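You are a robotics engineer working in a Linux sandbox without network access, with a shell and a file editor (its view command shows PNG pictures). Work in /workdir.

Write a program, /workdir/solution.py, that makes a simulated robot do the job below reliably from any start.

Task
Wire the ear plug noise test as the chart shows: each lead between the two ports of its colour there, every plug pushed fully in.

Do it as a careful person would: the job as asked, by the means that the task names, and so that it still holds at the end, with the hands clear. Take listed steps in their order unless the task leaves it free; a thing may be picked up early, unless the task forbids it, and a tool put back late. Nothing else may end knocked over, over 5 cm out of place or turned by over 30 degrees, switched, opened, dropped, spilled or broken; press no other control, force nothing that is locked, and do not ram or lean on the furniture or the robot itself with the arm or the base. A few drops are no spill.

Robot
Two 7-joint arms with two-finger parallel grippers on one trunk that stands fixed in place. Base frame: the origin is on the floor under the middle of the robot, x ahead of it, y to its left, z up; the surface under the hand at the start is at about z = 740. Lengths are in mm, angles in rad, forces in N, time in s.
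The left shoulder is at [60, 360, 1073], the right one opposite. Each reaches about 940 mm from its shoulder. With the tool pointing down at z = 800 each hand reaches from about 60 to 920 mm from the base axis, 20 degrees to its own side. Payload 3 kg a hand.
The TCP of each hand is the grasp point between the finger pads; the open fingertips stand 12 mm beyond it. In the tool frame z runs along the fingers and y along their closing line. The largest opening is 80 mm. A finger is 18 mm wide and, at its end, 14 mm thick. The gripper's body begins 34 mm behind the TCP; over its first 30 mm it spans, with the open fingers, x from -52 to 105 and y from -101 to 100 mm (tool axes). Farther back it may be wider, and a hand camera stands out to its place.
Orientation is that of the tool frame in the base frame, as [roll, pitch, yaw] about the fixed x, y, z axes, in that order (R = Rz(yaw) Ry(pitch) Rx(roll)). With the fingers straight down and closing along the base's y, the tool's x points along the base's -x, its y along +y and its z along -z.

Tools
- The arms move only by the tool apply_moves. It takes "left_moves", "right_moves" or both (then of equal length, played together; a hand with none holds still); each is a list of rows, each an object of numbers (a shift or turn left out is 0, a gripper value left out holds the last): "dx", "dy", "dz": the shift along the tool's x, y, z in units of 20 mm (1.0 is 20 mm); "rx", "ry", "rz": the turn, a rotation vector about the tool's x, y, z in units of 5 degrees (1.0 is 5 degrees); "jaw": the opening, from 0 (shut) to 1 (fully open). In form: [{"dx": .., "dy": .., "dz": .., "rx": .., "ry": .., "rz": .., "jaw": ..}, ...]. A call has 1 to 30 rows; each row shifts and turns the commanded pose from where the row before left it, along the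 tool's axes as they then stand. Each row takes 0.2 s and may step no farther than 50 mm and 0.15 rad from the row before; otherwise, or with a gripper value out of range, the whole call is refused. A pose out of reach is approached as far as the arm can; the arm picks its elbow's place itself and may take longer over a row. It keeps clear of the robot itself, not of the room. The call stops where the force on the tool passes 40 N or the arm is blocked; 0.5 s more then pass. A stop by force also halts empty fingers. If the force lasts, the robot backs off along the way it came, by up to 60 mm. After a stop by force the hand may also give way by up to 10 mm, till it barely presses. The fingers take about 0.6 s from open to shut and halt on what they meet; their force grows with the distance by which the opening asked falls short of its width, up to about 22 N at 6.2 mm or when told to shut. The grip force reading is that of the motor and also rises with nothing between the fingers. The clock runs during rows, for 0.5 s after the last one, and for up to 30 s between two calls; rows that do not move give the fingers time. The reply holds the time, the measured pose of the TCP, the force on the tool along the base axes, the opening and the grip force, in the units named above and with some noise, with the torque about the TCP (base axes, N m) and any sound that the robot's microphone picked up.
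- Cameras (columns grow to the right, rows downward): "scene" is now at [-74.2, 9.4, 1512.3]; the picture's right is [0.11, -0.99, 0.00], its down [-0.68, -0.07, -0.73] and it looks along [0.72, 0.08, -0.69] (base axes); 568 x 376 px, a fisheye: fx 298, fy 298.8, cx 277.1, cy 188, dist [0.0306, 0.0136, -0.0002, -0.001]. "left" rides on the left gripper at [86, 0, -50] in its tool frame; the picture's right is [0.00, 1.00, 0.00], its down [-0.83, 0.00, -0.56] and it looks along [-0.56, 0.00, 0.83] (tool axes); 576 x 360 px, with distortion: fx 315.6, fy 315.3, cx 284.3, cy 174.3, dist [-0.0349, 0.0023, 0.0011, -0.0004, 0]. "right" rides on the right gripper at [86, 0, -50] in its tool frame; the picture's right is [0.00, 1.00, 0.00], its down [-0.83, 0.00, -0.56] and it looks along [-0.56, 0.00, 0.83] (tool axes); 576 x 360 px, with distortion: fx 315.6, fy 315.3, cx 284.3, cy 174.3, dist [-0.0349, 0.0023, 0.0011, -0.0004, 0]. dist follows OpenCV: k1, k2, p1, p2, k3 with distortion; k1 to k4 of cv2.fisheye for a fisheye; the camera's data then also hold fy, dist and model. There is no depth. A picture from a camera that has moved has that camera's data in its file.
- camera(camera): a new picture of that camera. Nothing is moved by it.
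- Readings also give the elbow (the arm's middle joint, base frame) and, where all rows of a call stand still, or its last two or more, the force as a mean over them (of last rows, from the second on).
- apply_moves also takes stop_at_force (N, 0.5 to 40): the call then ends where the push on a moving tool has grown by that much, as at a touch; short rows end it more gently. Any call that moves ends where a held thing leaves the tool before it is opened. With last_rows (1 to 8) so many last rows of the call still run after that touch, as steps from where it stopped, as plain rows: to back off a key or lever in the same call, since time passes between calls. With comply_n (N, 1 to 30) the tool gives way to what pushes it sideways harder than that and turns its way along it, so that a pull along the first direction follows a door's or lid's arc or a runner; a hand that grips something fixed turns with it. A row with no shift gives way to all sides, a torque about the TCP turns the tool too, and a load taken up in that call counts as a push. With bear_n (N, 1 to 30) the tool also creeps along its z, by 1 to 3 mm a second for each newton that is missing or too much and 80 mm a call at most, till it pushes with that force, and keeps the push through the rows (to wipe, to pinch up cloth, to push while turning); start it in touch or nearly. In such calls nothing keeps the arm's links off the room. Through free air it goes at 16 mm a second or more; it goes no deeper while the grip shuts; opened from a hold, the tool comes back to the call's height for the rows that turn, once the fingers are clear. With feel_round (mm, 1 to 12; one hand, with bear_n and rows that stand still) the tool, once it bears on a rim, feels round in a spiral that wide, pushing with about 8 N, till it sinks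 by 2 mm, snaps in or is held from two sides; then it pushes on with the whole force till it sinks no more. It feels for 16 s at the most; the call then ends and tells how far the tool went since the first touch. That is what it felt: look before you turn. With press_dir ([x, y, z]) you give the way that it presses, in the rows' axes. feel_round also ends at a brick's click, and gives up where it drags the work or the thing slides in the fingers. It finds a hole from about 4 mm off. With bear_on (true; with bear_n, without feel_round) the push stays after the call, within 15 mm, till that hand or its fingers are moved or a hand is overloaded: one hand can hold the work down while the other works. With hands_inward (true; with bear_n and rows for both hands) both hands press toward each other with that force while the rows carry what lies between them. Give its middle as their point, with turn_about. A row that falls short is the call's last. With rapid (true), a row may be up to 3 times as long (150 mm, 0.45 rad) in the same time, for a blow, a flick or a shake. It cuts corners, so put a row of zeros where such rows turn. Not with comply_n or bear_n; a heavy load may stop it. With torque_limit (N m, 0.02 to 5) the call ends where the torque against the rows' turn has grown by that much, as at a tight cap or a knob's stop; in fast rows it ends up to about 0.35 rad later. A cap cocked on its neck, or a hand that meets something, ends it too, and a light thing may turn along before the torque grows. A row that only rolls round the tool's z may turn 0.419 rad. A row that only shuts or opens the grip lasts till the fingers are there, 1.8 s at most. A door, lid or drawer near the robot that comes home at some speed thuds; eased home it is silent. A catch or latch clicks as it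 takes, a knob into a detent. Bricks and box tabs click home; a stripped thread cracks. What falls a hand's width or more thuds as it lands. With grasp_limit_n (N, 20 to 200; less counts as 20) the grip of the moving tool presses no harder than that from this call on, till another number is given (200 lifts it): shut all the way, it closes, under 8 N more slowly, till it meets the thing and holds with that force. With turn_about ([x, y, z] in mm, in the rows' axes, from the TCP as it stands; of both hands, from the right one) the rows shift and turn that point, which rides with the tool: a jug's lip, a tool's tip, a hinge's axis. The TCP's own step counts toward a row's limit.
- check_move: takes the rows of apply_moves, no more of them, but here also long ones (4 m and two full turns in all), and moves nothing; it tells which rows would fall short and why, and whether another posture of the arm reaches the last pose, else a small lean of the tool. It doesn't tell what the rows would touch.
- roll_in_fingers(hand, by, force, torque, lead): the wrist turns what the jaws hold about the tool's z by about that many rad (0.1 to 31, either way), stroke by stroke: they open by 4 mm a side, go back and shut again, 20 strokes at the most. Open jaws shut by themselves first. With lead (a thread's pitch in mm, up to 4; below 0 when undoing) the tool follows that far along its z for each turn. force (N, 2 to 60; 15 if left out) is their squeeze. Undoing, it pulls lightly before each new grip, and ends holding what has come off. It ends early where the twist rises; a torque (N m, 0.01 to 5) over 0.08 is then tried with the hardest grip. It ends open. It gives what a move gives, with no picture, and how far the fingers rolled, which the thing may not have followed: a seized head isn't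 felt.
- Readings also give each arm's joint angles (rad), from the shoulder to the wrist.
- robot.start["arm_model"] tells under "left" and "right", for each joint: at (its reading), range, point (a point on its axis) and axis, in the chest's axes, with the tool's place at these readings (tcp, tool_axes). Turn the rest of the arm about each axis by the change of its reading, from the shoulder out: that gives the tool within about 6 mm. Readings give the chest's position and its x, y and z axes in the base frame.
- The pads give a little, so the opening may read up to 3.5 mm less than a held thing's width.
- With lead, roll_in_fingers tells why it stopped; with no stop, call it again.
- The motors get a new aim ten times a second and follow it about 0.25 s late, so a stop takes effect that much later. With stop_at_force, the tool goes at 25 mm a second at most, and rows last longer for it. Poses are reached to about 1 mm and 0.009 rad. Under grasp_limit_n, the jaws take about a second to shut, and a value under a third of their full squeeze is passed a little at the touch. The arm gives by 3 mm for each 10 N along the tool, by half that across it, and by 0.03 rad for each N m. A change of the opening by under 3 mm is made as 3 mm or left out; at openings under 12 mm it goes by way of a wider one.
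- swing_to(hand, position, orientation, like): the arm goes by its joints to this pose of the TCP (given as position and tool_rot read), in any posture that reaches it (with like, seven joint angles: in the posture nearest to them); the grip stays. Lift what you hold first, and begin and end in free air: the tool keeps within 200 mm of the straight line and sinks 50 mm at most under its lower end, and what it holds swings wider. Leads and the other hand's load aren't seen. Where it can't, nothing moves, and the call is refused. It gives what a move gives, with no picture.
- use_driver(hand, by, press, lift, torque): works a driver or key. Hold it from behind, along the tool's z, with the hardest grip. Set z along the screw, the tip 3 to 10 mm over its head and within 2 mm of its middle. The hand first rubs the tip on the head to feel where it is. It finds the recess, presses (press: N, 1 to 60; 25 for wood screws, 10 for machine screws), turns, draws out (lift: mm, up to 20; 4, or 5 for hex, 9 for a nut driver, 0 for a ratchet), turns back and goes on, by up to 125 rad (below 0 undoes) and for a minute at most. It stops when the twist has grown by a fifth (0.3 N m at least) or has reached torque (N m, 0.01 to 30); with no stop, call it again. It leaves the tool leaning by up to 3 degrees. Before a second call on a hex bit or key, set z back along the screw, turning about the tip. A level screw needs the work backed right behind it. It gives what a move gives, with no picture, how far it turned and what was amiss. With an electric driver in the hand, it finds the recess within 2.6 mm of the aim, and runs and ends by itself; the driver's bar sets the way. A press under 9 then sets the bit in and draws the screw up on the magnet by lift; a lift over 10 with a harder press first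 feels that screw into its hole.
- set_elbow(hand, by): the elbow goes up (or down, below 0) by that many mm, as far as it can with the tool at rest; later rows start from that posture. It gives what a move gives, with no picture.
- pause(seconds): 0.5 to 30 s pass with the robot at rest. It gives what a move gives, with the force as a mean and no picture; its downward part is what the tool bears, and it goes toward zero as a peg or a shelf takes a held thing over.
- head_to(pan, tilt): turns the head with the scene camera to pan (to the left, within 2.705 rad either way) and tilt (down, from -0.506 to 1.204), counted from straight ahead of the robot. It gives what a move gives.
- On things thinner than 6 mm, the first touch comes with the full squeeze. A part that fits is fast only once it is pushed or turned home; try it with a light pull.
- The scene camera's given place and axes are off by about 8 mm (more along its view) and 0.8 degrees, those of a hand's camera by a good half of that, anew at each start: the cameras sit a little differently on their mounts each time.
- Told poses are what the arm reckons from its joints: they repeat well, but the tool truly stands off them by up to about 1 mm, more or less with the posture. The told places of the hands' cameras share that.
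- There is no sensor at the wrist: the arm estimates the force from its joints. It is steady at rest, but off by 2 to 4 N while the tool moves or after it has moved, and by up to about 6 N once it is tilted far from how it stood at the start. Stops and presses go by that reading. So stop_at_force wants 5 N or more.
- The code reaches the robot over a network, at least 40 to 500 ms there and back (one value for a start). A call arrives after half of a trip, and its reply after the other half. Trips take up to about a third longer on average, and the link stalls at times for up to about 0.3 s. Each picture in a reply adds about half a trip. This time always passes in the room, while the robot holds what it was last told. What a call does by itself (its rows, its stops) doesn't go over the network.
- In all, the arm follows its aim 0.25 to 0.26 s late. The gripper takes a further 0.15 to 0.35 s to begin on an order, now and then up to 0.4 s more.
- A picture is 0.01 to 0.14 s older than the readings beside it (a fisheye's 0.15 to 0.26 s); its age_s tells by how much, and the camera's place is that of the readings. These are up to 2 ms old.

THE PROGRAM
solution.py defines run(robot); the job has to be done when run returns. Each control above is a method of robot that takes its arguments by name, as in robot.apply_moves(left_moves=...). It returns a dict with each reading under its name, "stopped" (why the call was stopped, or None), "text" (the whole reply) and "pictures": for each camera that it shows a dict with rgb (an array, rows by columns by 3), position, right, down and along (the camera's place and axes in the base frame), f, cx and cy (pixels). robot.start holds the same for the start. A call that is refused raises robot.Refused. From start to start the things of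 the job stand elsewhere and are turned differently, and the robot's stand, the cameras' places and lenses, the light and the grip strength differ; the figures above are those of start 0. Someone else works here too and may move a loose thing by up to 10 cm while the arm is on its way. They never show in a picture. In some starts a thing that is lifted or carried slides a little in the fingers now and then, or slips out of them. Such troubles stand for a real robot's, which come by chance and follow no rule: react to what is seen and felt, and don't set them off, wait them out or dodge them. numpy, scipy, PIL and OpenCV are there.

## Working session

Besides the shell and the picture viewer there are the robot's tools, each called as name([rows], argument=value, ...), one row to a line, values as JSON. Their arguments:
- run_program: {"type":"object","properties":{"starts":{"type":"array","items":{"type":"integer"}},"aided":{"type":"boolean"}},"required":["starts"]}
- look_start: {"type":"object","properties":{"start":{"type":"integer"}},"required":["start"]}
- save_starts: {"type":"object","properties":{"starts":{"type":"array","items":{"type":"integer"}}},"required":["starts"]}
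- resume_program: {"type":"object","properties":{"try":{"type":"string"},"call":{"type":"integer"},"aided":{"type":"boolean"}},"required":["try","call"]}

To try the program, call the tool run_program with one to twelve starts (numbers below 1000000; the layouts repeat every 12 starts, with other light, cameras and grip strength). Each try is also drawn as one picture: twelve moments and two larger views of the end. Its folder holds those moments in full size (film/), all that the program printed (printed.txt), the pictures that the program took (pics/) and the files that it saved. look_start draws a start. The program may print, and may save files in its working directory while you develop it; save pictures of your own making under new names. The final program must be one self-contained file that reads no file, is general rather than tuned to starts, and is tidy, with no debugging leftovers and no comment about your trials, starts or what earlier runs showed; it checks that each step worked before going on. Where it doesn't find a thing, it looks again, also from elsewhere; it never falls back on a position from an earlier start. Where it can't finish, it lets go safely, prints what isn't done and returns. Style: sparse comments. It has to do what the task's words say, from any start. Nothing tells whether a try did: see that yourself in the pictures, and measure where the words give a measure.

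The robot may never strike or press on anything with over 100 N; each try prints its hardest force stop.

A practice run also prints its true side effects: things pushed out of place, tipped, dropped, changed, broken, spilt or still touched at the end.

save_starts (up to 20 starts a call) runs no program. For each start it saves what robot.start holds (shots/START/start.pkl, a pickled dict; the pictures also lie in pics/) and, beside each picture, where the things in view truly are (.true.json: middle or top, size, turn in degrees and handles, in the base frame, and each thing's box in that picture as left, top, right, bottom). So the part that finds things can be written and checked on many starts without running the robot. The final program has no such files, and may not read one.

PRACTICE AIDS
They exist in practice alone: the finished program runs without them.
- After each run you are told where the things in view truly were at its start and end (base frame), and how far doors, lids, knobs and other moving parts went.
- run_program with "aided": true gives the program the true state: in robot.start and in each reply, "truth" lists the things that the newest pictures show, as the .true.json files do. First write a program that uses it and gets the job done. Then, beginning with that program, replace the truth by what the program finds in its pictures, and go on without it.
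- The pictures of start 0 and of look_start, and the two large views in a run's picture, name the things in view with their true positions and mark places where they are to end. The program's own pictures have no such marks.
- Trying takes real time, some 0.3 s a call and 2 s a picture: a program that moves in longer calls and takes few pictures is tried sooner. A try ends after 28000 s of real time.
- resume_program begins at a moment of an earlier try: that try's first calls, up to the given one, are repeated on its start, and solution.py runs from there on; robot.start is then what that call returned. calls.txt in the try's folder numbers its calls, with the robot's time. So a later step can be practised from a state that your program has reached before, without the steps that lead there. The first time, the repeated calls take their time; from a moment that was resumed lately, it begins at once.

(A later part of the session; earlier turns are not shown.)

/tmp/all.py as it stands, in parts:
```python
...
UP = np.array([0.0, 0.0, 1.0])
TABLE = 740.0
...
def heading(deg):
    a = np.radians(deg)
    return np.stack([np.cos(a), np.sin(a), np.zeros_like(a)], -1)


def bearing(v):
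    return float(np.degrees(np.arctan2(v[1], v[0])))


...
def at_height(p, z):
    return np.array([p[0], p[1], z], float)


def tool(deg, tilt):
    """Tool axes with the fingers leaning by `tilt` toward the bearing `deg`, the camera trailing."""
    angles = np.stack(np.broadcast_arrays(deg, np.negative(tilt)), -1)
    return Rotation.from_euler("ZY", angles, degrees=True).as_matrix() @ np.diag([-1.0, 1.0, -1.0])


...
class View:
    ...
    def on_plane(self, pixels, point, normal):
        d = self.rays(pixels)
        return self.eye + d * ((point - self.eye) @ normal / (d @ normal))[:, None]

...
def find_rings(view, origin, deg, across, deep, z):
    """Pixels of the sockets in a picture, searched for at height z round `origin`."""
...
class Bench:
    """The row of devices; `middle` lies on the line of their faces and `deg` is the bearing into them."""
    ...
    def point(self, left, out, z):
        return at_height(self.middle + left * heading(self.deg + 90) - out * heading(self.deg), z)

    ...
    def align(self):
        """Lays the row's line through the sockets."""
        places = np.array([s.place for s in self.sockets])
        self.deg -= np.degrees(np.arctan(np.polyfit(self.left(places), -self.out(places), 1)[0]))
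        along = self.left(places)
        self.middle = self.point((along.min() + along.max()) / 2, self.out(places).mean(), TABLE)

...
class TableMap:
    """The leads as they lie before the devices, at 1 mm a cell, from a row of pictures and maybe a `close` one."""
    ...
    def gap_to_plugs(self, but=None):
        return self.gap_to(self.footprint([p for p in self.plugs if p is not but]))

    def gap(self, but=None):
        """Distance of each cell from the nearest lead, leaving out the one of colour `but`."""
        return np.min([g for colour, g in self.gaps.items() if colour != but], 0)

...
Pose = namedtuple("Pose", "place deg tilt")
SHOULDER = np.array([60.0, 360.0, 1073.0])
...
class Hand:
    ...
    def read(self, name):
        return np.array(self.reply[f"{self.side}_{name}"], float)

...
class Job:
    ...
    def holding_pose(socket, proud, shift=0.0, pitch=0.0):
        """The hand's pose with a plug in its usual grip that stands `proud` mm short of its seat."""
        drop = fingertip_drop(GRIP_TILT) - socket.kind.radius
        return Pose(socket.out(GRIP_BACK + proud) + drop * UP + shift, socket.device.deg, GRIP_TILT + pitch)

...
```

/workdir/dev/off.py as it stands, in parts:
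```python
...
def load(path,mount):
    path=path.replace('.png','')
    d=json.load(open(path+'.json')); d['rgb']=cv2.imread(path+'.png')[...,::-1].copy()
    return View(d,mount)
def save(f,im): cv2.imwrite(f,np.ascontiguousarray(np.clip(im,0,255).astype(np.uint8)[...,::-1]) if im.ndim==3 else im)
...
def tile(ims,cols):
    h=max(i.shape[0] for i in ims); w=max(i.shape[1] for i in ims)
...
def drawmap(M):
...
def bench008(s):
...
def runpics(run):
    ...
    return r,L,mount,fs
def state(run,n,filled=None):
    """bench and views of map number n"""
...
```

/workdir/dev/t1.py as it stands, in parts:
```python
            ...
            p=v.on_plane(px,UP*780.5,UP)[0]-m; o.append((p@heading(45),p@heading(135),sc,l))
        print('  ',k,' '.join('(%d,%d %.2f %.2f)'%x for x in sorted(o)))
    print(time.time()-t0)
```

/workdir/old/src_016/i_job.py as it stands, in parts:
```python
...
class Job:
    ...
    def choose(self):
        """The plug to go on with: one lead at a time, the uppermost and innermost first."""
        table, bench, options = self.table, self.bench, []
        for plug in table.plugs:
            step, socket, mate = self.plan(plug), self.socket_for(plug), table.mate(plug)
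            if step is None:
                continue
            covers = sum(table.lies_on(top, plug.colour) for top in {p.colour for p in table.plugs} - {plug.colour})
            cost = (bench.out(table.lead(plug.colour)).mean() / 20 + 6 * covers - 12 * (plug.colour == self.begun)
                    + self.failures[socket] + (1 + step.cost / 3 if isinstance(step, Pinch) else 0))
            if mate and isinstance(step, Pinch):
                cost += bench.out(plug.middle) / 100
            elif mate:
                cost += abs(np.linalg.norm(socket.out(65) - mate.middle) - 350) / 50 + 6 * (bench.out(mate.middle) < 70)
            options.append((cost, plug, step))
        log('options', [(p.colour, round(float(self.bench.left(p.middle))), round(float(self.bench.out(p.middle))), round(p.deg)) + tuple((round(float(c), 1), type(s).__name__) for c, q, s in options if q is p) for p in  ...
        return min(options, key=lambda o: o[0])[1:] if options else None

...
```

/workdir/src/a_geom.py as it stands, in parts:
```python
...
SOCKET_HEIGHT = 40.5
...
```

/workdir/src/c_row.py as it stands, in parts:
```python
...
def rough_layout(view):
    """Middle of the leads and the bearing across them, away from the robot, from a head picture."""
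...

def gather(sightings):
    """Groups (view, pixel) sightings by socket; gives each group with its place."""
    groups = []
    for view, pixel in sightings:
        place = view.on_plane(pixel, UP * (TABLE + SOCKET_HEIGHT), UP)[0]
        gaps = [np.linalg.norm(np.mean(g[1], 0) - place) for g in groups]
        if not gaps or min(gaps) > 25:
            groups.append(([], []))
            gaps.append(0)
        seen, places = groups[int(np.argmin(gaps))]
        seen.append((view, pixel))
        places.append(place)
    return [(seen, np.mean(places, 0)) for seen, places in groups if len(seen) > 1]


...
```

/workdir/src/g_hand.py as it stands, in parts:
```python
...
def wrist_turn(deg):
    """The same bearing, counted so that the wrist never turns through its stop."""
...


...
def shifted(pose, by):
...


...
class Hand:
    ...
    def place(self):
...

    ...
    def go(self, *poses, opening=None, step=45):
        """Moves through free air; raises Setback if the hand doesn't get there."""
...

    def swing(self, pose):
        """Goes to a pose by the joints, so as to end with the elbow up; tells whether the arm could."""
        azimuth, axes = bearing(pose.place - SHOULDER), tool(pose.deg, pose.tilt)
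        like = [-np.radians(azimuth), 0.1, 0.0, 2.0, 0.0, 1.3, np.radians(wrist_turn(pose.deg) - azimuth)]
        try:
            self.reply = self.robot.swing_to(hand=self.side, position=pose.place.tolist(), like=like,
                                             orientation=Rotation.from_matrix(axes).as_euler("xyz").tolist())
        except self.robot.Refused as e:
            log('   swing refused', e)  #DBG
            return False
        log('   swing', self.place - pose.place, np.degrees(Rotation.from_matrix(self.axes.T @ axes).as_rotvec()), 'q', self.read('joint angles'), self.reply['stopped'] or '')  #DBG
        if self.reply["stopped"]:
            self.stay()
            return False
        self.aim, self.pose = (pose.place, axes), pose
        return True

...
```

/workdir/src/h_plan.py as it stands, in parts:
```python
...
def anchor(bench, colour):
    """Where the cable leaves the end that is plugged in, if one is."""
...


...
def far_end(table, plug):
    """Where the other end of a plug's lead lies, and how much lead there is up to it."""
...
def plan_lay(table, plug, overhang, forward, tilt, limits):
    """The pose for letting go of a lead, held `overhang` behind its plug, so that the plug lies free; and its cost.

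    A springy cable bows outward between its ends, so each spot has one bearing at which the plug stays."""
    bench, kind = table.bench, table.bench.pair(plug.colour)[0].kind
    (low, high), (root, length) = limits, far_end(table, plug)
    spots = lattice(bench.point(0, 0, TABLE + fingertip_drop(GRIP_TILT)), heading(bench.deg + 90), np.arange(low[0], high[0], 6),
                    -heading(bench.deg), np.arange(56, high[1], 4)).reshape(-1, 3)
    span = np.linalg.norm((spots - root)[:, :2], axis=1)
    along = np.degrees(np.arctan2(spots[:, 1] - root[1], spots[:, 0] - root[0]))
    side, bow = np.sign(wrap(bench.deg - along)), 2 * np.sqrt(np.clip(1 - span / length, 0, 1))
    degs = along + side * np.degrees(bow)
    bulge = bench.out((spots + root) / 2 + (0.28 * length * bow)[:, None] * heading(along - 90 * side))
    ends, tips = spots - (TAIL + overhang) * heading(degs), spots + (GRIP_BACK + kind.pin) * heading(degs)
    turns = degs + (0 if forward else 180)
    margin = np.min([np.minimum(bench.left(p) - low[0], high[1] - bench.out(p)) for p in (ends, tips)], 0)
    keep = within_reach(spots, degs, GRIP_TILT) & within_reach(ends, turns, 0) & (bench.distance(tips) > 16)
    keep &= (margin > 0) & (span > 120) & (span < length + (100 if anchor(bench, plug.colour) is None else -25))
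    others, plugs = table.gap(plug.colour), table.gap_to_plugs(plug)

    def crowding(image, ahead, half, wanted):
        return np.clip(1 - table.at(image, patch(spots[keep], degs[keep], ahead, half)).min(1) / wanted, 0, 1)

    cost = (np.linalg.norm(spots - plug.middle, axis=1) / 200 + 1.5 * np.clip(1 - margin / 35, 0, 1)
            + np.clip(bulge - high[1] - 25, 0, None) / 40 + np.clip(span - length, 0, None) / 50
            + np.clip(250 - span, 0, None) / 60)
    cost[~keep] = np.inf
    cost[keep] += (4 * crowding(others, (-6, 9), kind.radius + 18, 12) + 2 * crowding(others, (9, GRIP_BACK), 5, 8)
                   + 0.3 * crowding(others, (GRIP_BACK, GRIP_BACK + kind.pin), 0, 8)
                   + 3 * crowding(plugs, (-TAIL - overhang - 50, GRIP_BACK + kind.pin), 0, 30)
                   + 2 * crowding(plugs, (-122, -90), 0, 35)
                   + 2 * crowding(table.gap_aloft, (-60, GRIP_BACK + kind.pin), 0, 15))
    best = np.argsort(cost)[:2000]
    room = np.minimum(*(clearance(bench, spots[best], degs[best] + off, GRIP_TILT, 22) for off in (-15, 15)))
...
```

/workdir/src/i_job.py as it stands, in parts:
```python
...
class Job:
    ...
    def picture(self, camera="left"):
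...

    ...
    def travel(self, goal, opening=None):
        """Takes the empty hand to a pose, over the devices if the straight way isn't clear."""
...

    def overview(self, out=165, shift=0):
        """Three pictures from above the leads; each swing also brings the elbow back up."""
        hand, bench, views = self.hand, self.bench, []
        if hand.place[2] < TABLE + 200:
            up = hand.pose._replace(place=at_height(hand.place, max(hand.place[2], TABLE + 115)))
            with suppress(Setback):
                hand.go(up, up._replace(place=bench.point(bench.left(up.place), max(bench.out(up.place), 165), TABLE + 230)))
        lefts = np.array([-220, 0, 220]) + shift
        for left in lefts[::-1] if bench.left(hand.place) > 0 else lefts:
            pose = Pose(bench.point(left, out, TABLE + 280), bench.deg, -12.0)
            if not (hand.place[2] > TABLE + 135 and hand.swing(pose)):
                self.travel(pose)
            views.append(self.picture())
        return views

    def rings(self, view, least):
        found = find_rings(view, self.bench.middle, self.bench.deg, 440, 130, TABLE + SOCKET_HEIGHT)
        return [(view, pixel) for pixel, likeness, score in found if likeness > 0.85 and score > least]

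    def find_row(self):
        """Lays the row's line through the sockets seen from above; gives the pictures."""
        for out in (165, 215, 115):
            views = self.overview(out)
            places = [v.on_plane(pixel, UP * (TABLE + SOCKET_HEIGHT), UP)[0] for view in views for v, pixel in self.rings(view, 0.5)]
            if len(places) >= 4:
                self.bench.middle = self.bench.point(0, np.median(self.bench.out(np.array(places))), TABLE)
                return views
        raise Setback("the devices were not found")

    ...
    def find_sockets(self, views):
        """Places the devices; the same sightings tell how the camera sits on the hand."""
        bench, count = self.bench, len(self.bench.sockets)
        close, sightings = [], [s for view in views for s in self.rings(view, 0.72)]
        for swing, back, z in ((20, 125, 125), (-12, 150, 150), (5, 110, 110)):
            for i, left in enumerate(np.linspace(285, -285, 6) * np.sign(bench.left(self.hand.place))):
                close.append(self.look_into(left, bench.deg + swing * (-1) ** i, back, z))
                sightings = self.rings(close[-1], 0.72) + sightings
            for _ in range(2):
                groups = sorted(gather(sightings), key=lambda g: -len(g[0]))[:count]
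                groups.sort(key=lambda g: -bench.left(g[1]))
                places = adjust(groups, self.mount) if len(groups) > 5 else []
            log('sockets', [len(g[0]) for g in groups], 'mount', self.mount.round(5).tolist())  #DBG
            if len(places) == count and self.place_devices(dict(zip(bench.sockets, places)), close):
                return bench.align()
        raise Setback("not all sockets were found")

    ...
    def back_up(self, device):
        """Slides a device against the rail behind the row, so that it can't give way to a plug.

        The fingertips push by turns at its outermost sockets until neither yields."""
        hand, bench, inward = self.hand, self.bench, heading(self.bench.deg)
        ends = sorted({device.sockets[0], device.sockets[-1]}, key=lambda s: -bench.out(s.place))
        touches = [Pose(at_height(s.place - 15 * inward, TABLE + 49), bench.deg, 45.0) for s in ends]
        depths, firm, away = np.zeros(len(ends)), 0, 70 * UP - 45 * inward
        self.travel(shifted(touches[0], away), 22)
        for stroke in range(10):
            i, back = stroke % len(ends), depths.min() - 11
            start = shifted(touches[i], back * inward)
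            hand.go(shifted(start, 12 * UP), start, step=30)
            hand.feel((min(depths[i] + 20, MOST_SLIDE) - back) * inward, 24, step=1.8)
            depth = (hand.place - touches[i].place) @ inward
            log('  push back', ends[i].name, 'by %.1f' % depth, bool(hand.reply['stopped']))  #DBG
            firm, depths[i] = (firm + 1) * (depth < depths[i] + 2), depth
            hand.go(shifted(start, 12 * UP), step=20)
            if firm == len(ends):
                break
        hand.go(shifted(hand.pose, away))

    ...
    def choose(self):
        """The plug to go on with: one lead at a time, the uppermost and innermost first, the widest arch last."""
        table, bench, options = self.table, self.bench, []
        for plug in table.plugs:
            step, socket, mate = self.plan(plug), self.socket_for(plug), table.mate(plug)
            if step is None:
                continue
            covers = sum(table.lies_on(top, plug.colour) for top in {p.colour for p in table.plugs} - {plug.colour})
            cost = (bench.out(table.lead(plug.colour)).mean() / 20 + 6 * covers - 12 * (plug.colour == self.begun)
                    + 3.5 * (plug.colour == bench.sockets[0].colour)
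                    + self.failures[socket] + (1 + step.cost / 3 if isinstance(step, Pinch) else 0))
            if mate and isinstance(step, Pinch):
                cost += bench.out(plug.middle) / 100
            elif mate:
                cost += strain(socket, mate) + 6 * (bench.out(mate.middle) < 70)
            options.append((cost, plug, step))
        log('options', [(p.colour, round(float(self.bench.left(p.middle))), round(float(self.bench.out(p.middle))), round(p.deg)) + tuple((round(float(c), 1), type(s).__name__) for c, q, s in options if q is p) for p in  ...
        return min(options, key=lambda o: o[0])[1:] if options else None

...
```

```bash
cd /workdir && cat > dev/t20.py <<'EOF'
exec(open('dev/off.py').read())
for run in sys.argv[1:]:
    r,L,mount,fs=runpics(run)
    P={'28':([893.1,291.7],[807.4,184.7],[658.2,56.6],[539.2,-88.2],-45,-44.2,-50.8,-43.5),
       '22':([875.9,258],[773.7,172.9],[623.5,26.5],[509,-112.7],-45,-46.6,-39.3,-44.4)}[run[-2:]]
    b=Bench(np.array([700.,100,740]),-45.)
    for d,f,g in zip(b.devices,P[:4],P[4:]): d.face=at_height(f,780.5); d.deg=g
    b.align(); S=np.array([s.place for s in b.sockets])
    for f in fs[1:16]:
        v=load(f,np.zeros(6))
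        out=[]
        for px,like,sc in find_rings(v,b.middle,b.deg,440,130,780.5):
            p=v.on_plane(px,UP*780.5,UP)[0]; d=np.linalg.norm(S-p,axis=1)
            if like>0.6 or d.min()<22: out.append('%s%.2f/%.2f'%(str(d.argmin())+':' if d.min()<22 else 'X:',like,sc))
        print(f[-12:-9],' '.join(sorted(out)))
EOF
python3 dev/t20.py 018_start28 018_start22
```

```text
008 2:0.93/0.40 5:0.90/0.45 6:0.93/0.52 7:0.96/0.68
011 0:0.92/0.43 2:0.98/0.53 3:0.95/0.41 4:0.91/0.67 5:0.93/0.52 6:0.93/0.68 X:0.95/0.40
013 1:0.98/0.56 2:0.97/0.52 X:0.88/0.51 X:0.88/0.56
015 0:0.99/0.89 X:0.76/0.40 X:0.78/0.43 X:0.84/0.46 X:0.98/0.97 X:0.99/0.96
018 0:0.99/0.91 1:0.99/0.97 X:0.65/0.41 X:0.69/0.45 X:0.76/0.45 X:0.80/0.49 X:0.83/0.51 X:0.93/0.59 X:0.94/0.62 X:0.94/0.73 X:0.96/0.72 X:0.99/0.70
020 X:0.71/0.47 X:0.78/0.49 X:0.83/0.57 X:0.97/0.49 X:0.97/0.75 X:0.97/0.99 X:0.98/0.89 X:0.98/0.98 X:0.99/0.72 X:0.99/0.92
023 2:0.99/1.00 3:0.98/0.88 4:0.99/0.98 X:0.73/0.41 X:0.78/0.45 X:0.86/0.60 X:0.96/0.41 X:0.97/0.90 X:0.98/0.94
025 5:0.97/0.59 6:0.97/0.78 X:0.61/0.49 X:0.96/0.44 X:0.96/0.46 X:0.97/0.52 X:0.99/0.77
027 6:0.97/0.98 7:0.99/0.94 X:0.68/0.50 X:0.69/0.51
030 5:0.96/0.87 6:0.97/0.89 7:0.99/0.95 X:0.97/0.46 X:0.99/0.42
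032 4:0.97/0.54 5:0.97/0.69 6:0.98/0.82 X:0.82/0.54 X:0.84/0.40 X:0.96/0.45 X:0.98/0.66 X:0.99/0.93
034 1:0.98/1.00 2:0.99/1.00 3:0.98/0.89 4:0.99/0.96 5:0.99/0.90 X:0.62/0.47 X:0.76/0.63 X:0.78/0.47 X:0.85/0.52 X:0.87/0.55 X:0.94/0.41 X:0.98/0.90
037 1:0.99/0.90 2:0.99/0.87 3:0.98/0.83 X:0.74/0.42 X:0.86/0.58 X:0.90/0.43 X:0.97/0.60 X:0.97/0.98 X:0.98/0.97 X:0.99/0.94
039 0:0.98/0.92 1:1.00/0.97 X:0.63/0.48 X:0.71/0.45 X:0.74/0.41 X:0.82/0.41 X:0.84/0.49 X:0.86/0.59 X:0.93/0.75 X:0.95/0.74 X:0.95/0.77 X:0.97/0.85 X:0.99/0.82
041 0:0.99/0.91 X:0.67/0.49 X:0.86/0.52 X:0.99/0.84 X:0.99/0.92
008 1:0.97/0.87 2:0.96/0.82 3:0.90/0.50 4:0.89/0.60 5:0.87/0.42 X:0.81/0.46
011 0:0.64/0.72 2:0.96/0.76 3:0.94/0.72 4:0.90/0.82 5:0.93/0.78 6:0.93/0.70 X:0.68/0.42 X:0.81/0.41
013 2:0.90/0.48 3:0.90/0.78 4:0.91/0.82 5:0.95/0.95 6:0.95/0.92 X:0.77/0.42 X:0.79/0.47 X:0.81/0.47
015 X:0.73/0.52 X:0.79/0.63 X:0.88/0.92 X:0.92/0.98 X:0.94/0.99 X:0.94/0.99 X:0.98/0.96
018 4:0.97/1.00 X:0.66/0.62 X:0.71/0.51 X:0.71/0.52 X:0.95/0.42 X:0.97/0.87 X:0.97/1.00 X:0.98/1.00
020 X:0.66/0.59 X:0.67/0.42 X:0.68/0.41 X:0.70/0.91 X:0.81/0.44 X:0.85/0.41 X:0.95/0.53 X:0.95/0.98 X:0.97/0.67 X:0.97/0.87 X:0.97/0.94 X:0.98/1.00 X:0.98/1.00 X:0.98/1.00
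022 1:0.98/1.00 2:0.98/1.00 X:0.65/0.42 X:0.73/0.55 X:0.75/0.42 X:0.88/0.54 X:0.92/0.44 X:0.93/0.59 X:0.95/0.73 X:0.95/0.79 X:0.96/0.94 X:0.96/0.95
025 3:0.96/1.00 X:0.66/0.56 X:0.84/0.44 X:0.84/1.00 X:0.95/0.55 X:0.98/1.00 X:0.99/1.00
027 X:0.72/0.40 X:0.74/0.55 X:0.85/0.50 X:0.97/0.88 X:0.98/0.97
030 0:0.45/0.41 X:0.63/0.51 X:0.71/0.41 X:0.73/0.50 X:0.74/0.45 X:0.92/0.48 X:0.93/0.67 X:0.96/0.98 X:0.98/1.00
032 2:0.99/1.00 3:0.97/1.00 X:0.69/0.41 X:0.76/0.51 X:0.80/0.48 X:0.84/0.56 X:0.94/1.00 X:0.95/0.40 X:0.96/0.99 X:0.98/1.00
034 1:0.98/1.00 2:0.99/1.00 X:0.68/0.43 X:0.69/0.44 X:0.76/0.47 X:0.78/0.51 X:0.80/0.57 X:0.83/0.54 X:0.84/1.00 X:0.92/0.64 X:0.94/0.44 X:0.95/0.73 X:0.96/0.85 X:0.97/0.96 X:0.98/0.97
037 X:0.64/0.43 X:0.73/0.43 X:0.73/0.44 X:0.75/0.45 X:0.79/0.54 X:0.81/0.98 X:0.85/0.51 X:0.88/0.54 X:0.94/0.50 X:0.97/0.76 X:0.97/0.99 X:0.98/0.90 X:0.98/0.96 X:0.98/1.00 X:0.98/1.00 X:0.98/1.00
039 X:0.63/0.45 X:0.63/0.46 X:0.74/0.51 X:0.74/0.55 X:0.76/0.52 X:0.95/0.50 X:0.96/0.99 X:0.97/1.00 X:0.98/0.89 X:0.98/1.00 X:0.98/1.00
041 X:0.65/0.55 X:0.66/0.56 X:0.74/0.45 X:0.75/0.56 X:0.76/0.54 X:0.76/0.59 X:0.92/0.91 X:0.94/0.99 X:0.96/0.99 X:0.96/1.00 X:0.98/1.00
```

```bash
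cd /workdir && python3 - <<'EOF'
import pickle
d=pickle.load(open('shots/0/start.pkl','rb'))
am=d['arm_model']['left']
print({k:(v if k in('range','at') else '...') for k,v in am.items()})
EOF
cat dev/kin.py | head -50
```

```text
{'at': [0.05236, -0.54053, 0.03211, 2.58518, 0.01833, 1.09659, 0.07121], 'range': [[-2.86234, 2.86234], [-1.72788, 1.72788], [-2.86234, 2.86234], [0.10472, 3.03687], [-2.86234, 2.86234], [-0.57596, 3.12414], [-3.64774, 2.07694]], 'point': '...', 'axis': '...', 'slides': '...', 'tcp': '...', 'tool_axes': '...'}
import numpy as np, pickle
from scipy.spatial.transform import Rotation as Ro
def skew(a): return np.array([[0,-a[2],a[1]],[a[2],0,-a[0]],[-a[1],a[0],0.]])
class Arm:
    def __init__(s,st,h):
        m=st['arm_model'][h]
        C=np.array(st['chest axes'],float).T; c=np.array(st['chest position'],float)
        s.at=np.array(m['at']); s.rng=np.array(m['range'])
        s.pt=np.array(m['point'])@C.T+c; ax=np.array(m['axis'])@C.T; s.ax=ax/np.linalg.norm(ax,axis=1)[:,None]
        s.tcp=C@np.array(m['tcp'])+c; s.R=Ro.from_matrix(C@np.array(m['tool_axes']).T).as_matrix()
        s.K=[skew(a) for a in s.ax]; s.K2=[k@k for k in s.K]
    def fk(s,q):
        R=np.eye(3); t=np.zeros(3); P=np.empty((7,3)); A=np.empty((7,3))
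        for i in range(7):
            P[i]=R@s.pt[i]+t; A[i]=R@s.ax[i]
            d=q[i]-s.at[i]; R=R@(np.eye(3)+np.sin(d)*s.K[i]+(1-np.cos(d))*s.K2[i]); t=P[i]-R@s.pt[i]
        return R@s.tcp+t,R@s.R,P,A
    def ik(s,p,R,q,it=60,margin=0.03):
        q=np.array(q,float); lo,hi=s.rng[:,0]+margin,s.rng[:,1]-margin
        for _ in range(it):
            pp,RR,P,A=s.fk(q)
            e=np.r_[(p-pp)/300,Ro.from_matrix(R@RR.T).as_rotvec()]
            if np.abs(e).max()<1e-3: return q
            J=np.vstack([np.cross(A,pp-P).T/300,A.T])
            free=np.ones(7)
            for _ in range(3):
                Jf=J*free; dq=Jf.T@np.linalg.solve(Jf@Jf.T+1e-3*np.eye(6),e)
                bad=((q<=lo)&(dq<0))|((q>=hi)&(dq>0))
                if not bad.any(): break
                free[bad]=0
            q=np.clip(q+dq*min(1,0.4/np.abs(dq).max()),lo,hi)
        return None
def toolB(head,th):
    a=np.radians(head); t=np.radians(th); h=np.array([np.cos(a),np.sin(a),0]); up=np.array([0,0,1.])
    x=np.cos(t)*h+np.sin(t)*up; z=np.sin(t)*h-np.cos(t)*up
    return np.column_stack([x,np.cross(z,x),z])
```

```bash
cd /workdir && cat > dev/t21.py <<'EOF'
exec(open('dev/off.py').read())
sys.path.insert(0,'dev'); from kin import *
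A=Arm(pickle.load(open('shots/10/start.pkl','rb')),'left')
def sweep(p,deg,tilt,q):
    R=tool(deg,tilt); q=A.ik(np.array(p,float),R,q,margin=-0.5)
    print('pose',p,deg,tilt)
    for k in range(12):
        pp,RR,P,Ax=A.fk(q); 
        if k%2==0: print('  q',q,'elbow',P[3].round())
        for _ in range(10):
            pp,RR,P,Ax=A.fk(q); J=np.vstack([np.cross(Ax,pp-P).T/300,Ax.T]); n=np.linalg.svd(J)[2][-1]
            dz=A.fk(q+1e-3*n)[2][3][2]-P[3][2]
            q=A.ik(np.array(p,float),R,q-0.02*n*np.sign(dz),margin=-0.5)
sweep([576,9,789],-45,45,[0.1,0.8,0.4,2.2,0,-0.6,-0.4])
sweep([440,-65,788],-45,35,[0.1,0.8,0.4,2.2,0,-0.5,-0.4])
EOF
python3 dev/t21.py; grep -h -B1 "  poke 0 0\|  down" runs/016_*/log.txt | grep -o "{[^}]*} \[[^]]*\]\|q \[[^]]*\]" | paste - - | sed 's/\[ */[/g' | awk '{q=$(NF-1); if (q<-0.25) print}' | head -20
```

```text
pose [576, 9, 789] -45 45
  q [ 0.2  0.8  0.4  2.2 -0.  -0.6 -0.4] elbow [ 335.  283. 1232.]
  q [ 0.   0.9  0.6  2.2  0.2 -0.6 -0.7] elbow [ 347.  309. 1220.]
  q [-0.1  1.   0.8  2.2  0.3 -0.6 -1. ] elbow [ 359.  335. 1202.]
  q [-0.2  1.1  0.9  2.2  0.5 -0.7 -1.2] elbow [ 370.  361. 1175.]
  q [-0.3  1.3  1.1  2.1  0.6 -0.8 -1.5] elbow [ 379.  387. 1136.]
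  q [-0.4  1.5  1.2  2.1  0.7 -0.9 -1.8] elbow [ 383.  409. 1085.]
pose [440, -65, 788] -45 35
  q [ 0.6  0.7  0.3  2.4  0.4 -0.5 -0.4] elbow [ 253.  190. 1273.]
  q [ 0.5  0.7  0.5  2.3  0.6 -0.6 -0.7] elbow [ 276.  207. 1264.]
  q [ 0.3  0.8  0.7  2.3  0.8 -0.6 -0.9] elbow [ 303.  228. 1247.]
  q [ 0.1  0.9  0.9  2.2  0.9 -0.8 -1.1] elbow [ 333.  254. 1217.]
  q [ 0.   1.1  1.1  2.2  0.9 -0.9 -1.4] elbow [ 362.  282. 1171.]
  q [-0.1  1.4  1.2  2.2  0.9 -1.1 -1.6] elbow [ 380.  308. 1110.]
{'stop_at_force': 6} [547.4  58.8 787.2]	q [-0.1  0.8  0.8  2.3  0.9 -0.4 -1.4]
{'stop_at_force': 6} [735.2 240.7 786.5]	q [-0.3  0.8  0.5  1.9  0.1  0.1 -1. ]
{'stop_at_force': 6} [518.9  16.7 789.4]	q [0.6  0.6 -0.1  2.3 -0.5 -0.4  0.3]
{'stop_at_force': 6} [647.9 352.6 755.5]	q [-0.6  0.8  0.7  2.2  0.6 -0.3 -1.3]
{'stop_at_force': 6} [515.9  70.  755.4]	q [-0.1  0.7  0.6  2.3  0.7  0.2 -2. ]
{'stop_at_force': 6} [611.4 205.5 755.3]	q [0.7  0.7 -0.4  2.3 -0.  -0.4  0.6]
{'stop_at_force': 6} [583.3  25.7 790.7]	q [0.3  0.7  0.   2.1 -1.  -0.3  0.5]
{'stop_at_force': 6} [472.3  76.3 755.4]	q [-0.3  0.9  0.8  2.5  0.5 -0.5 -1.3]
{'stop_at_force': 6} [548.4  58.8 787.4]	q [-0.1  0.8  0.8  2.3  0.7 -0.5 -1.2]
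{'stop_at_force': 6} [430.4 -63.6 787.3]	q [1.5  0.7 -0.5  2.   2.5  0.1 -2. ]
{'stop_at_force': 6} [521.6  11.9 787.5]	q [0.7  0.6 -0.2  2.3 -0.5 -0.5  0.3]
{'stop_at_force': 6} [515.8 -64.8 789.3]	q [0.5  0.7  0.5  2.1  1.  -0.3 -1.1]
{'stop_at_force': 6} [594.1   9.8 788.5]	q [0.4  0.7 -0.   2.  -0.9 -0.3  0.6]
{'stop_at_force': 6} [654.7  95.6 787.3]	q [0.   0.8  0.5  2.1  0.5 -0.1 -1. ]
{'stop_at_force': 6} [540.8  37.4 755.2]	q [-0.   0.8  0.6  2.3  0.2 -0.3 -0.9]
{'stop_at_force': 6} [520.9  58.8 755.2]	q [0.1  0.7  0.4  2.4  0.1 -0.4 -0.6]
{'stop_at_force': 6} [509.4  37.7 755.1]	q [1.   0.7 -0.3  2.4 -0.2 -0.5  0.5]
{'stop_at_force': 6} [523.9  48.3 755.2]	q [0.2  0.7  0.4  2.4  0.1 -0.4 -0.6]
{'stop_at_force': 6} [533.4  51.2 755.2]	q [0.4  0.7  0.2  2.4  0.  -0.4 -0.2]
{'stop_at_force': 6} [525.4  69.2 755.2]	q [-0.   0.8  0.5  2.4  0.2 -0.4 -0.8]
```

```bash
cd /workdir && cat > dev/t22.py <<'EOF'
exec(open('dev/off.py').read())
sys.path.insert(0,'dev'); from kin import *
def bend(A,pose):
    R=tool(pose.deg,pose.tilt); az=bearing(pose.place-SHOULDER)
    q=A.ik(pose.place,R,[-np.radians(az),0.7,0,2.2,0,-0.3,np.radians(pose.deg-az)],margin=-1,it=200)
    if q is None: return np.nan
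    for _ in range(60):
        pp,RR,P,Ax=A.fk(q); J=np.vstack([np.cross(Ax,pp-P).T/300,Ax.T]); n=np.linalg.svd(J)[2][-1]
        q2=A.ik(pose.place,R,q+0.04*n*np.sign(n[5]),margin=-1)
        if q2 is None or q2[5]<=q[5] or q2[5]>0: break
        q=q2
    return q[5]
for s in range(12):
    A=Arm(pickle.load(open('shots/%d/start.pkl'%s,'rb')),'left'); b=bench008(s)
    rail=max(d.face@heading(-45)+d.depth for d in b.devices[1:])
    for d in b.devices: d.face=d.face+(rail-d.depth-d.face@heading(-45))*heading(-45); d.deg=-45
    print(s,round(rail),'mouth',np.array([bend(A,Job.holding_pose(k,k.kind.pin+14)) for k in b.sockets[3:]]),'aim',np.array([bend(A,Job.holding_pose(k,80,30*UP)) for k in b.sockets[3:]]),'push',np.array([bend(A,Pose(at_height(k.out(40),789),-45,45)) for k in (b.sockets[3],b.sockets[6],b.sockets[7])]))
EOF
python3 dev/t22.py
```

```text
0 505 mouth [-0.2 -0.3 -0.4 -0.4 -0.4] aim [-0.2 -0.3 -0.4 -0.4 -0.5] push [-0.5 -0.7 -0.8]
1 502 mouth [-0.  -0.2 -0.3 -0.3 -0.4] aim [-0.  -0.2 -0.3 -0.4 -0.5] push [-0.4 -0.7 -0.8]
2 545 mouth [ 0.  -0.  -0.  -0.  -0.3] aim [-0.  -0.  -0.  -0.2 -0.3] push [-0.  -0.5 -0.6]
3 554 mouth [-0.  -0.2 -0.3 -0.3 -0.3] aim [-0.  -0.2 -0.3 -0.3 -0.4] push [-0.4 -0.6 -0.7]
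4 556 mouth [-0.  -0.  -0.2 -0.2 -0.3] aim [-0.  -0.  -0.2 -0.3 -0.4] push [-0.3 -0.6 -0.7]
5 501 mouth [-0.2 -0.3 -0.4 -0.4 -0.4] aim [-0.2 -0.3 -0.4 -0.4 -0.5] push [-0.5 -0.7 -0.8]
6 553 mouth [-0.  -0.  -0.2 -0.3 -0.3] aim [-0.  -0.  -0.2 -0.3 -0.4] push [-0.3 -0.6 -0.7]
7 603 mouth [-0. -0. -0. -0. -0.] aim [-0.  -0.  -0.2 -0.2 -0.3] push [-0.3 -0.5 -0.5]
8 602 mouth [-0. -0. -0. -0. -0.] aim [-0.  -0.  -0.2 -0.2 -0.3] push [-0.3 -0.5 -0.5]
9 503 mouth [-0.2 -0.3 -0.4 -0.4 -0.4] aim [-0.2 -0.3 -0.4 -0.4 -0.5] push [-0.5 -0.7 -0.8]
10 549 mouth [-0.  -0.2 -0.3 -0.3 -0.3] aim [-0.  -0.2 -0.3 -0.3 -0.4] push [-0.4 -0.6 -0.7]
11 585 mouth [-0.  -0.  -0.2 -0.2 -0.2] aim [-0.  -0.  -0.2 -0.3 -0.3] push [-0.4 -0.6 -0.6]
```

```bash
cd /workdir && python3 - <<'EOF'
def sub(f,a,b,n=1):
    s=open('src/'+f).read(); assert s.count(a)>=1,(f,a); assert n==0 or s.count(a)==n,(f,a,s.count(a)); open('src/'+f,'w').write(s.replace(a,b))
f='i_job.py'
sub('g_hand.py','''    def swing(self, pose):
        """Goes to a pose by the joints, so as to end with the elbow up; tells whether the arm could."""
        azimuth, axes = bearing(pose.place - SHOULDER), tool(pose.deg, pose.tilt)
        like = [-np.radians(azimuth), 0.1, 0.0, 2.0, 0.0, 1.3, np.radians(wrist_turn(pose.deg) - azimuth)]
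''','''    def swing(self, pose, rolled=False):
        """Goes to a pose by the joints and tells whether the arm could.

        It ends with the elbow up, or else `rolled` over, in which posture the fingers can point farther ahead."""
        azimuth, axes = np.radians(bearing(pose.place - SHOULDER)), tool(pose.deg, pose.tilt)
        like = [-azimuth, 0.1, 0.0, 2.0, 0.0, 1.3, np.radians(wrist_turn(pose.deg)) - azimuth]
        if rolled:
            like = [-azimuth - 1.2, 1.2, 1.1, 2.2, -2.4, 0.8, 1.3]
''')
sub(f,'''    def overview(self, out=165, shift=0):
        """Three pictures from above the leads; each swing also brings the elbow back up."""
        hand, bench, views = self.hand, self.bench, []
        if hand.place[2] < TABLE + 200:
            up = hand.pose._replace(place=at_height(hand.place, max(hand.place[2], TABLE + 115)))
            with suppress(Setback):
                hand.go(up, up._replace(place=bench.point(bench.left(up.place), max(bench.out(up.place), 165), TABLE + 230)))
        lefts = np.array([-220, 0, 220]) + shift
        for left in lefts[::-1] if bench.left(hand.place) > 0 else lefts:
            pose = Pose(bench.point(left, out, TABLE + 280), bench.deg, -12.0)
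            if not (hand.place[2] > TABLE + 135 and hand.swing(pose)):
                self.travel(pose)
            views.append(self.picture())
        return views
''','''    def swing_over(self, goal, rolled=False):
        """Takes the empty hand up into free air and from there to a pose in a fresh posture."""
        hand, bench = self.hand, self.bench
        if hand.place[2] < TABLE + 200:
            up = hand.pose._replace(place=at_height(hand.place, max(hand.place[2], TABLE + 115)))
            free = bench.point(bench.left(up.place), max(bench.out(up.place), 165), TABLE + 230)
            with suppress(Setback):
                hand.go(up, Pose(free, up.deg, min(up.tilt, 20.0)))
        if not (hand.place[2] > TABLE + 135 and hand.swing(goal, rolled)):
            self.travel(goal)

    def overview(self, out=170, shift=0):
        """Three pictures from above the leads."""
        bench, views, lefts = self.bench, [], np.array([-220, 0, 220]) + shift
        for left in lefts[::-1] if bench.left(self.hand.place) > 0 else lefts:
            self.swing_over(Pose(bench.point(left, out, TABLE + 280), bench.deg, -12.0))
            views.append(self.picture())
        return views
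''')
sub(f,'''        self.travel(shifted(touches[0], away), 22)
''','''        self.swing_over(shifted(touches[0], 170 * UP - 110 * inward), rolled=bench.left(device.face) < 0)
        self.travel(shifted(touches[0], away), 22)
''')
sub('h_plan.py','''    others, plugs = table.gap(plug.colour), table.gap_to_plugs(plug)

    def crowding''','''    if not keep.any():
        return None, np.inf
    others, plugs = table.gap(plug.colour), table.gap_to_plugs(plug)

    def crowding''')
EOF
cat > dev/t23.py <<'EOF'
exec(open('dev/off.py').read())
for run,n in (('018_start22',None),('018_start30',None)):
    r=glob.glob('runs/%s*'%run)[0]; n=len(glob.glob(r+'/map*.pkl'))
    b,views,st=state(run,n); M=TableMap(b,views[:3]); save('/tmp/%s.png'%run,drawmap(M)[:340,80:1000]*1.4); print(st['limits'],[(p.colour,b.left(p.middle).round(),b.out(p.middle).round(),len(p.cable)) for p in M.plugs])
save('/tmp/m.png',tile([cv2.imread('/tmp/%s.png'%r)[...,::-1] for r in ('018_start22','018_start30')],1))
EOF
python3 dev/t23.py
```

```text
(array([-291.8,  -29.4]), array([338.7, 207.9])) [('red', np.float64(177.0), np.float64(124.0), 75), ('red', np.float64(-276.0), np.float64(81.0), 75), ('yellow', np.float64(327.0), np.float64(112.0), 75), ('yellow', np.float64(-127.0), np.float64(182.0), 75), ('green', np.float64(-278.0), np.float64(197.0), 75), ('green', np.float64(180.0), np.float64(173.0), 75), ('blue', np.float64(10.0), np.float64(134.0), 75), ('blue', np.float64(-236.0), np.float64(30.0), 75)]
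(array([-280.9,  -18.5]), array([320.5, 191.6])) [('red', np.float64(224.0), np.float64(97.0), 75), ('red', np.float64(-236.0), np.float64(105.0), 75), ('yellow', np.float64(310.0), np.float64(182.0), 75), ('yellow', np.float64(-147.0), np.float64(133.0), 75), ('blue', np.float64(-194.0), np.float64(45.0), 75), ('blue', np.float64(53.0), np.float64(109.0), 75)]
```

View /tmp/m.png

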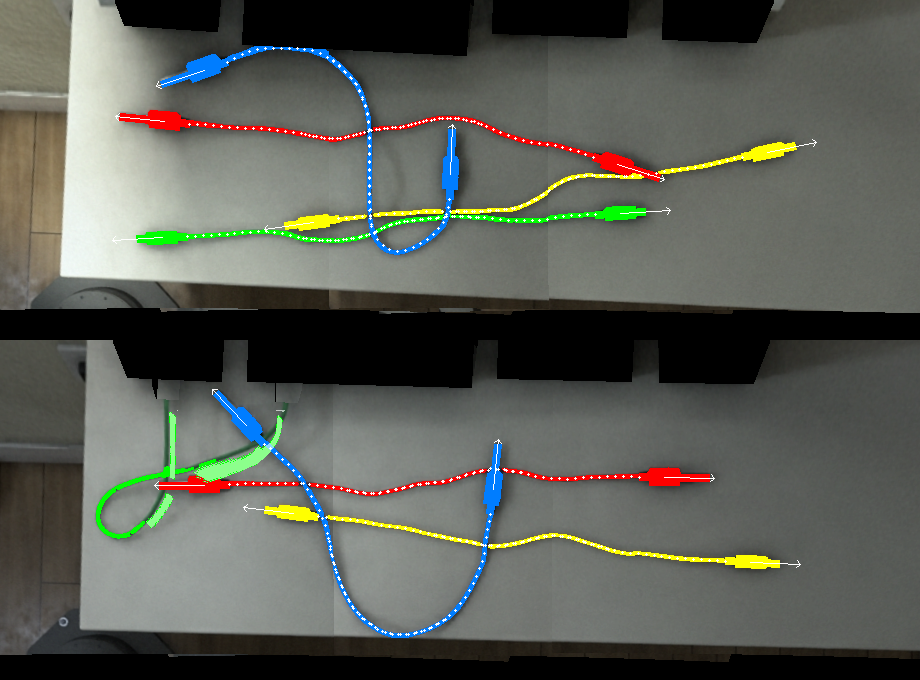

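```bash
cd /workdir && python3 - <<'EOF'
def sub(f,a,b,n=1):
    s=open('src/'+f).read(); assert s.count(a)>=1,(f,a); assert n==0 or s.count(a)==n,(f,a,s.count(a)); open('src/'+f,'w').write(s.replace(a,b))
f='i_job.py'
sub('c_row.py','''def gather(sightings):
    """Groups (view, pixel) sightings by socket; gives each group with its place."""
    groups = []
    for view, pixel in sightings:
        place = view.on_plane(pixel, UP * (TABLE + SOCKET_HEIGHT), UP)[0]
''','''def sighted(sightings):
    """The places of sockets, each from a single (view, pixel) sighting."""
    return np.array([view.on_plane(pixel, UP * (TABLE + SOCKET_HEIGHT), UP)[0] for view, pixel in sightings]).reshape(-1, 3)


def level(sightings, mount):
    """Shifts the camera's `mount` up or down until the sightings of each socket fall together."""
    def bunching(height):
        mount[1] = height
        return np.exp(-(pdist(sighted(sightings)) / 9) ** 2).sum()

    mount[1] = max(mount[1] + np.arange(-18, 19, 1.5), key=bunching)


def gather(sightings):
    """Groups sightings by socket; gives each group with its place."""
    groups = []
    for (view, pixel), place in zip(sightings, sighted(sightings)):
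''')
sub('a_geom.py','from scipy.spatial.transform','from scipy.spatial.distance import pdist\nfrom scipy.spatial.transform')
sub(f,'''            places = [v.on_plane(pixel, UP * (TABLE + SOCKET_HEIGHT), UP)[0] for view in views for v, pixel in self.rings(view, 0.5)]
''','''            places = sighted([s for view in views for s in self.rings(view, 0.45)])
''')
sub(f,'np.median(self.bench.out(np.array(places)))','np.median(self.bench.out(places))')
sub(f,'''            for _ in range(2):
                groups = sorted(gather''','''            level(sightings, self.mount)
            for _ in range(3):
                groups = sorted(gather''')
sub(f,'''6 * covers - 12 * (plug.colour == self.begun)
                    + 3.5 * (plug.colour == bench.sockets[0].colour)
''','''6 * covers - 3 * (plug.colour == self.begun)
                    - 9 * (anchor(bench, plug.colour) is not None)
                    + 30 * (socket is bench.sockets[0]) + 3.5 * (plug.colour == bench.sockets[-1].colour)
''')
sub(f,'''the uppermost and innermost first, the widest arch last."""''','''the uppermost and innermost first.

        The leads of the row's two ends wait, because they arch over where the other plugs lie."""''')
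sub('h_plan.py','''            + np.clip(250 - span, 0, None) / 60)''','''            + (np.clip(330 - span, 0, None) / 40 if loose else np.clip(250 - span, 0, None) / 60))''')
sub('h_plan.py','''(span < length + (100 if anchor(bench, plug.colour) is None else -25))''','''(span < length + (100 if loose else -25))''')
sub('h_plan.py','''    (low, high), (root, length) = limits, far_end(table, plug)
''','''    (low, high), (root, length), loose = limits, far_end(table, plug), anchor(bench, plug.colour) is None
''')
EOF
cat > dev/t24.py <<'EOF'
exec(open('dev/off.py').read())
def log(*a,**k): print('   ',*a) if 'sockets' in a[0] else OUT.append(a)
for run in sys.argv[1:]:
    r,L,mount,fs=runpics(run); print(run); OUT=[]
    job=Job.__new__(Job); job.mount=np.zeros(6); it=iter(fs)
    lay=rough_layout(load(next(it),np.zeros(6))); job.bench=Bench(lay[0]+100*heading(lay[1]),lay[1])
    job.overview=lambda out: [load(next(it),job.mount) for _ in range(3)]
    job.look_into=lambda *a: load(next(it),job.mount)
    class H: place=np.zeros(3)
    job.hand=H
    try: job.find_sockets(job.find_row())
    except Exception as e: print('FAIL',repr(e))
    print('   ',' | '.join('%s %s %s'%(a[1][:5],a[2][:2].round(1),a[3]) for a in OUT))
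EOF
python3 dev/t24.py 018_start22 018_start28 018_start30 017_start16 017_start0 017_start1 016_start12 016_start17
```

```text
018_start22
    sockets [4, 6, 6, 6, 5, 5, 4] mount [-2.32502, 6.63252, -1.1065, -0.01139, 0.00633, -0.00099]
    sockets [3, 8, 10, 11, 11, 9, 9, 8] mount [-2.10719, 6.83644, -1.43846, -0.01003, 0.0067, -0.00052]
    test  [773.7 172.9] -46.6 | speak [875.9 258. ] -31.9 | level [623.6  26.5] -39.3 | batte [ 509.  -112.7] -44.4
018_start28
    sockets [2, 2, 3, 3, 3, 2, 4, 2] mount [-2.67097, 6.39108, -11.30207, -0.00233, -0.0111, -0.00572]
    speak [894.  291.2] -46.2 | batte [539.5 -87.7] -41.2 | test  [808.3 184.7] -44.1 | level [659.3  56.9] -50.3
018_start30
    sockets [3, 3, 5, 4, 6, 6, 5, 4] mount [3.1113, -0.2601, 3.53985, -0.00503, 0.00523, -0.00458]
    test  [823.1 180.8] -45.0 | speak [903.4 302.4] -47.4 | level [671.2  42.9] -45.1 | batte [540.5 -87.9] -43.9
017_start16
    sockets [3, 3, 4, 2, 2, 3, 3, 2] mount [-0.56712, 3.00891, 0.47464, 0.00131, -0.00418, -0.00135]
    level [658.3  56.6] -50.8 | batte [539.3 -88.1] -43.5 | speak [893.4 291.6] -45.5 | test  [807.4 184.8] -44.1
017_start0
    sockets [4, 5, 4, 4, 4, 4, 3, 3] mount [-2.012, 1.45569, 10.47482, -0.00791, -0.00474, -0.00088]
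    batte [475.7 -74.4] -47.6 | level [601.3  42.9] -45.0 | speak [852.  281.8] -45.6 | test  [753.5 180.9] -44.9
017_start1
    sockets [2, 3, 3, 3, 4, 5, 5, 3] mount [2.39446, 1.62884, -3.79503, -0.01169, -0.00182, 0.00773]
    speak [904.7 303.4] -47.7 | batte [541.1 -86.4] -43.7 | test  [824.1 181.9] -44.9 | level [671.9  44.4] -45.0
016_start12
    sockets [4, 5, 6, 6, 5, 4, 4, 4] mount [-0.34992, 0.79199, 9.03732, 0.00341, -0.00447, 0.0085]
    level [599.7  42. ] -45.0 | test  [751.8 179.9] -45.1 | speak [850.3 280.6] -45.4 | batte [474.3 -75. ] -47.4
016_start17
    sockets [2, 5, 5, 6, 6, 6, 6, 2] mount [-0.11636, 3.18591, -3.7773, 0.01008, -0.00742, -0.00844]
    batte [456.9 -84.9] -40.2 | test  [742.  189.5] -49.1 | speak [851.  284.1] -46.2 | level [601.6  43.2] -44.9
```

```bash
cd /workdir && cat > dev/t25.py <<'EOF'
exec(open('dev/off.py').read())
r,L,mount,fs=runpics(sys.argv[1]); lay=rough_layout(load(fs[0],np.zeros(6))); ims=[]
mid=np.array(eval(sys.argv[2]),float)
for n in map(int,sys.argv[3:]):
    v=load(fs[n-1],mount); im=np.ascontiguousarray(np.clip(v.rgb*1.5,0,255).astype(np.uint8))
    for px,like,sc in find_rings(v,mid,-45,440,130,780.5):
        if like>0.6 and sc>0.6:
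            p=v.on_plane(px,UP*780.5,UP)[0]; cv2.circle(im,tuple(px.round().astype(int)),14,(255,0,0) if like>.85 and sc>.72 else (255,255,0),1)
            cv2.putText(im,'%.2f %.2f'%(like,sc),(int(px[0])-30,int(px[1])-30),0,0.4,(0,255,255),1); cv2.putText(im,'%.0f %.0f'%tuple(p[:2]),(int(px[0])-30,int(px[1])-18),0,0.4,(0,255,0),1)
    ims.append(im)
save('/tmp/m.png',tile(ims,2))
EOF
python3 dev/t25.py 018_start22 "[690,70,740]" 2 10 9 11 12 3
```

```text
(no output)
```

View /tmp/m.png

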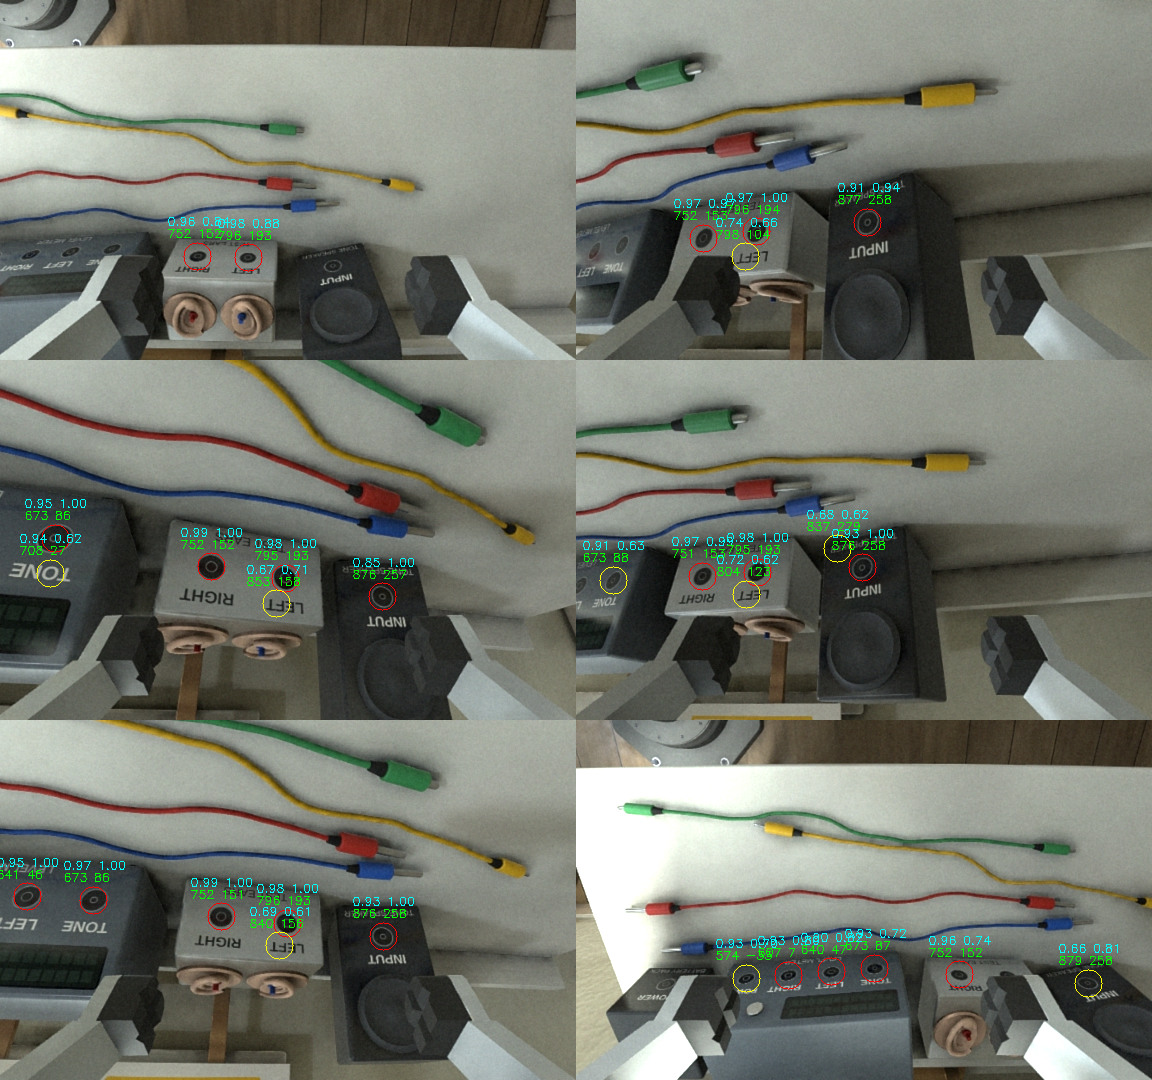

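```bash
cd /workdir && sed -i 's/if likeness > 0.85 and score > least/if likeness > 0.8 and score > least/' src/i_job.py && python3 dev/build.py
```

```text
1479 lines
```

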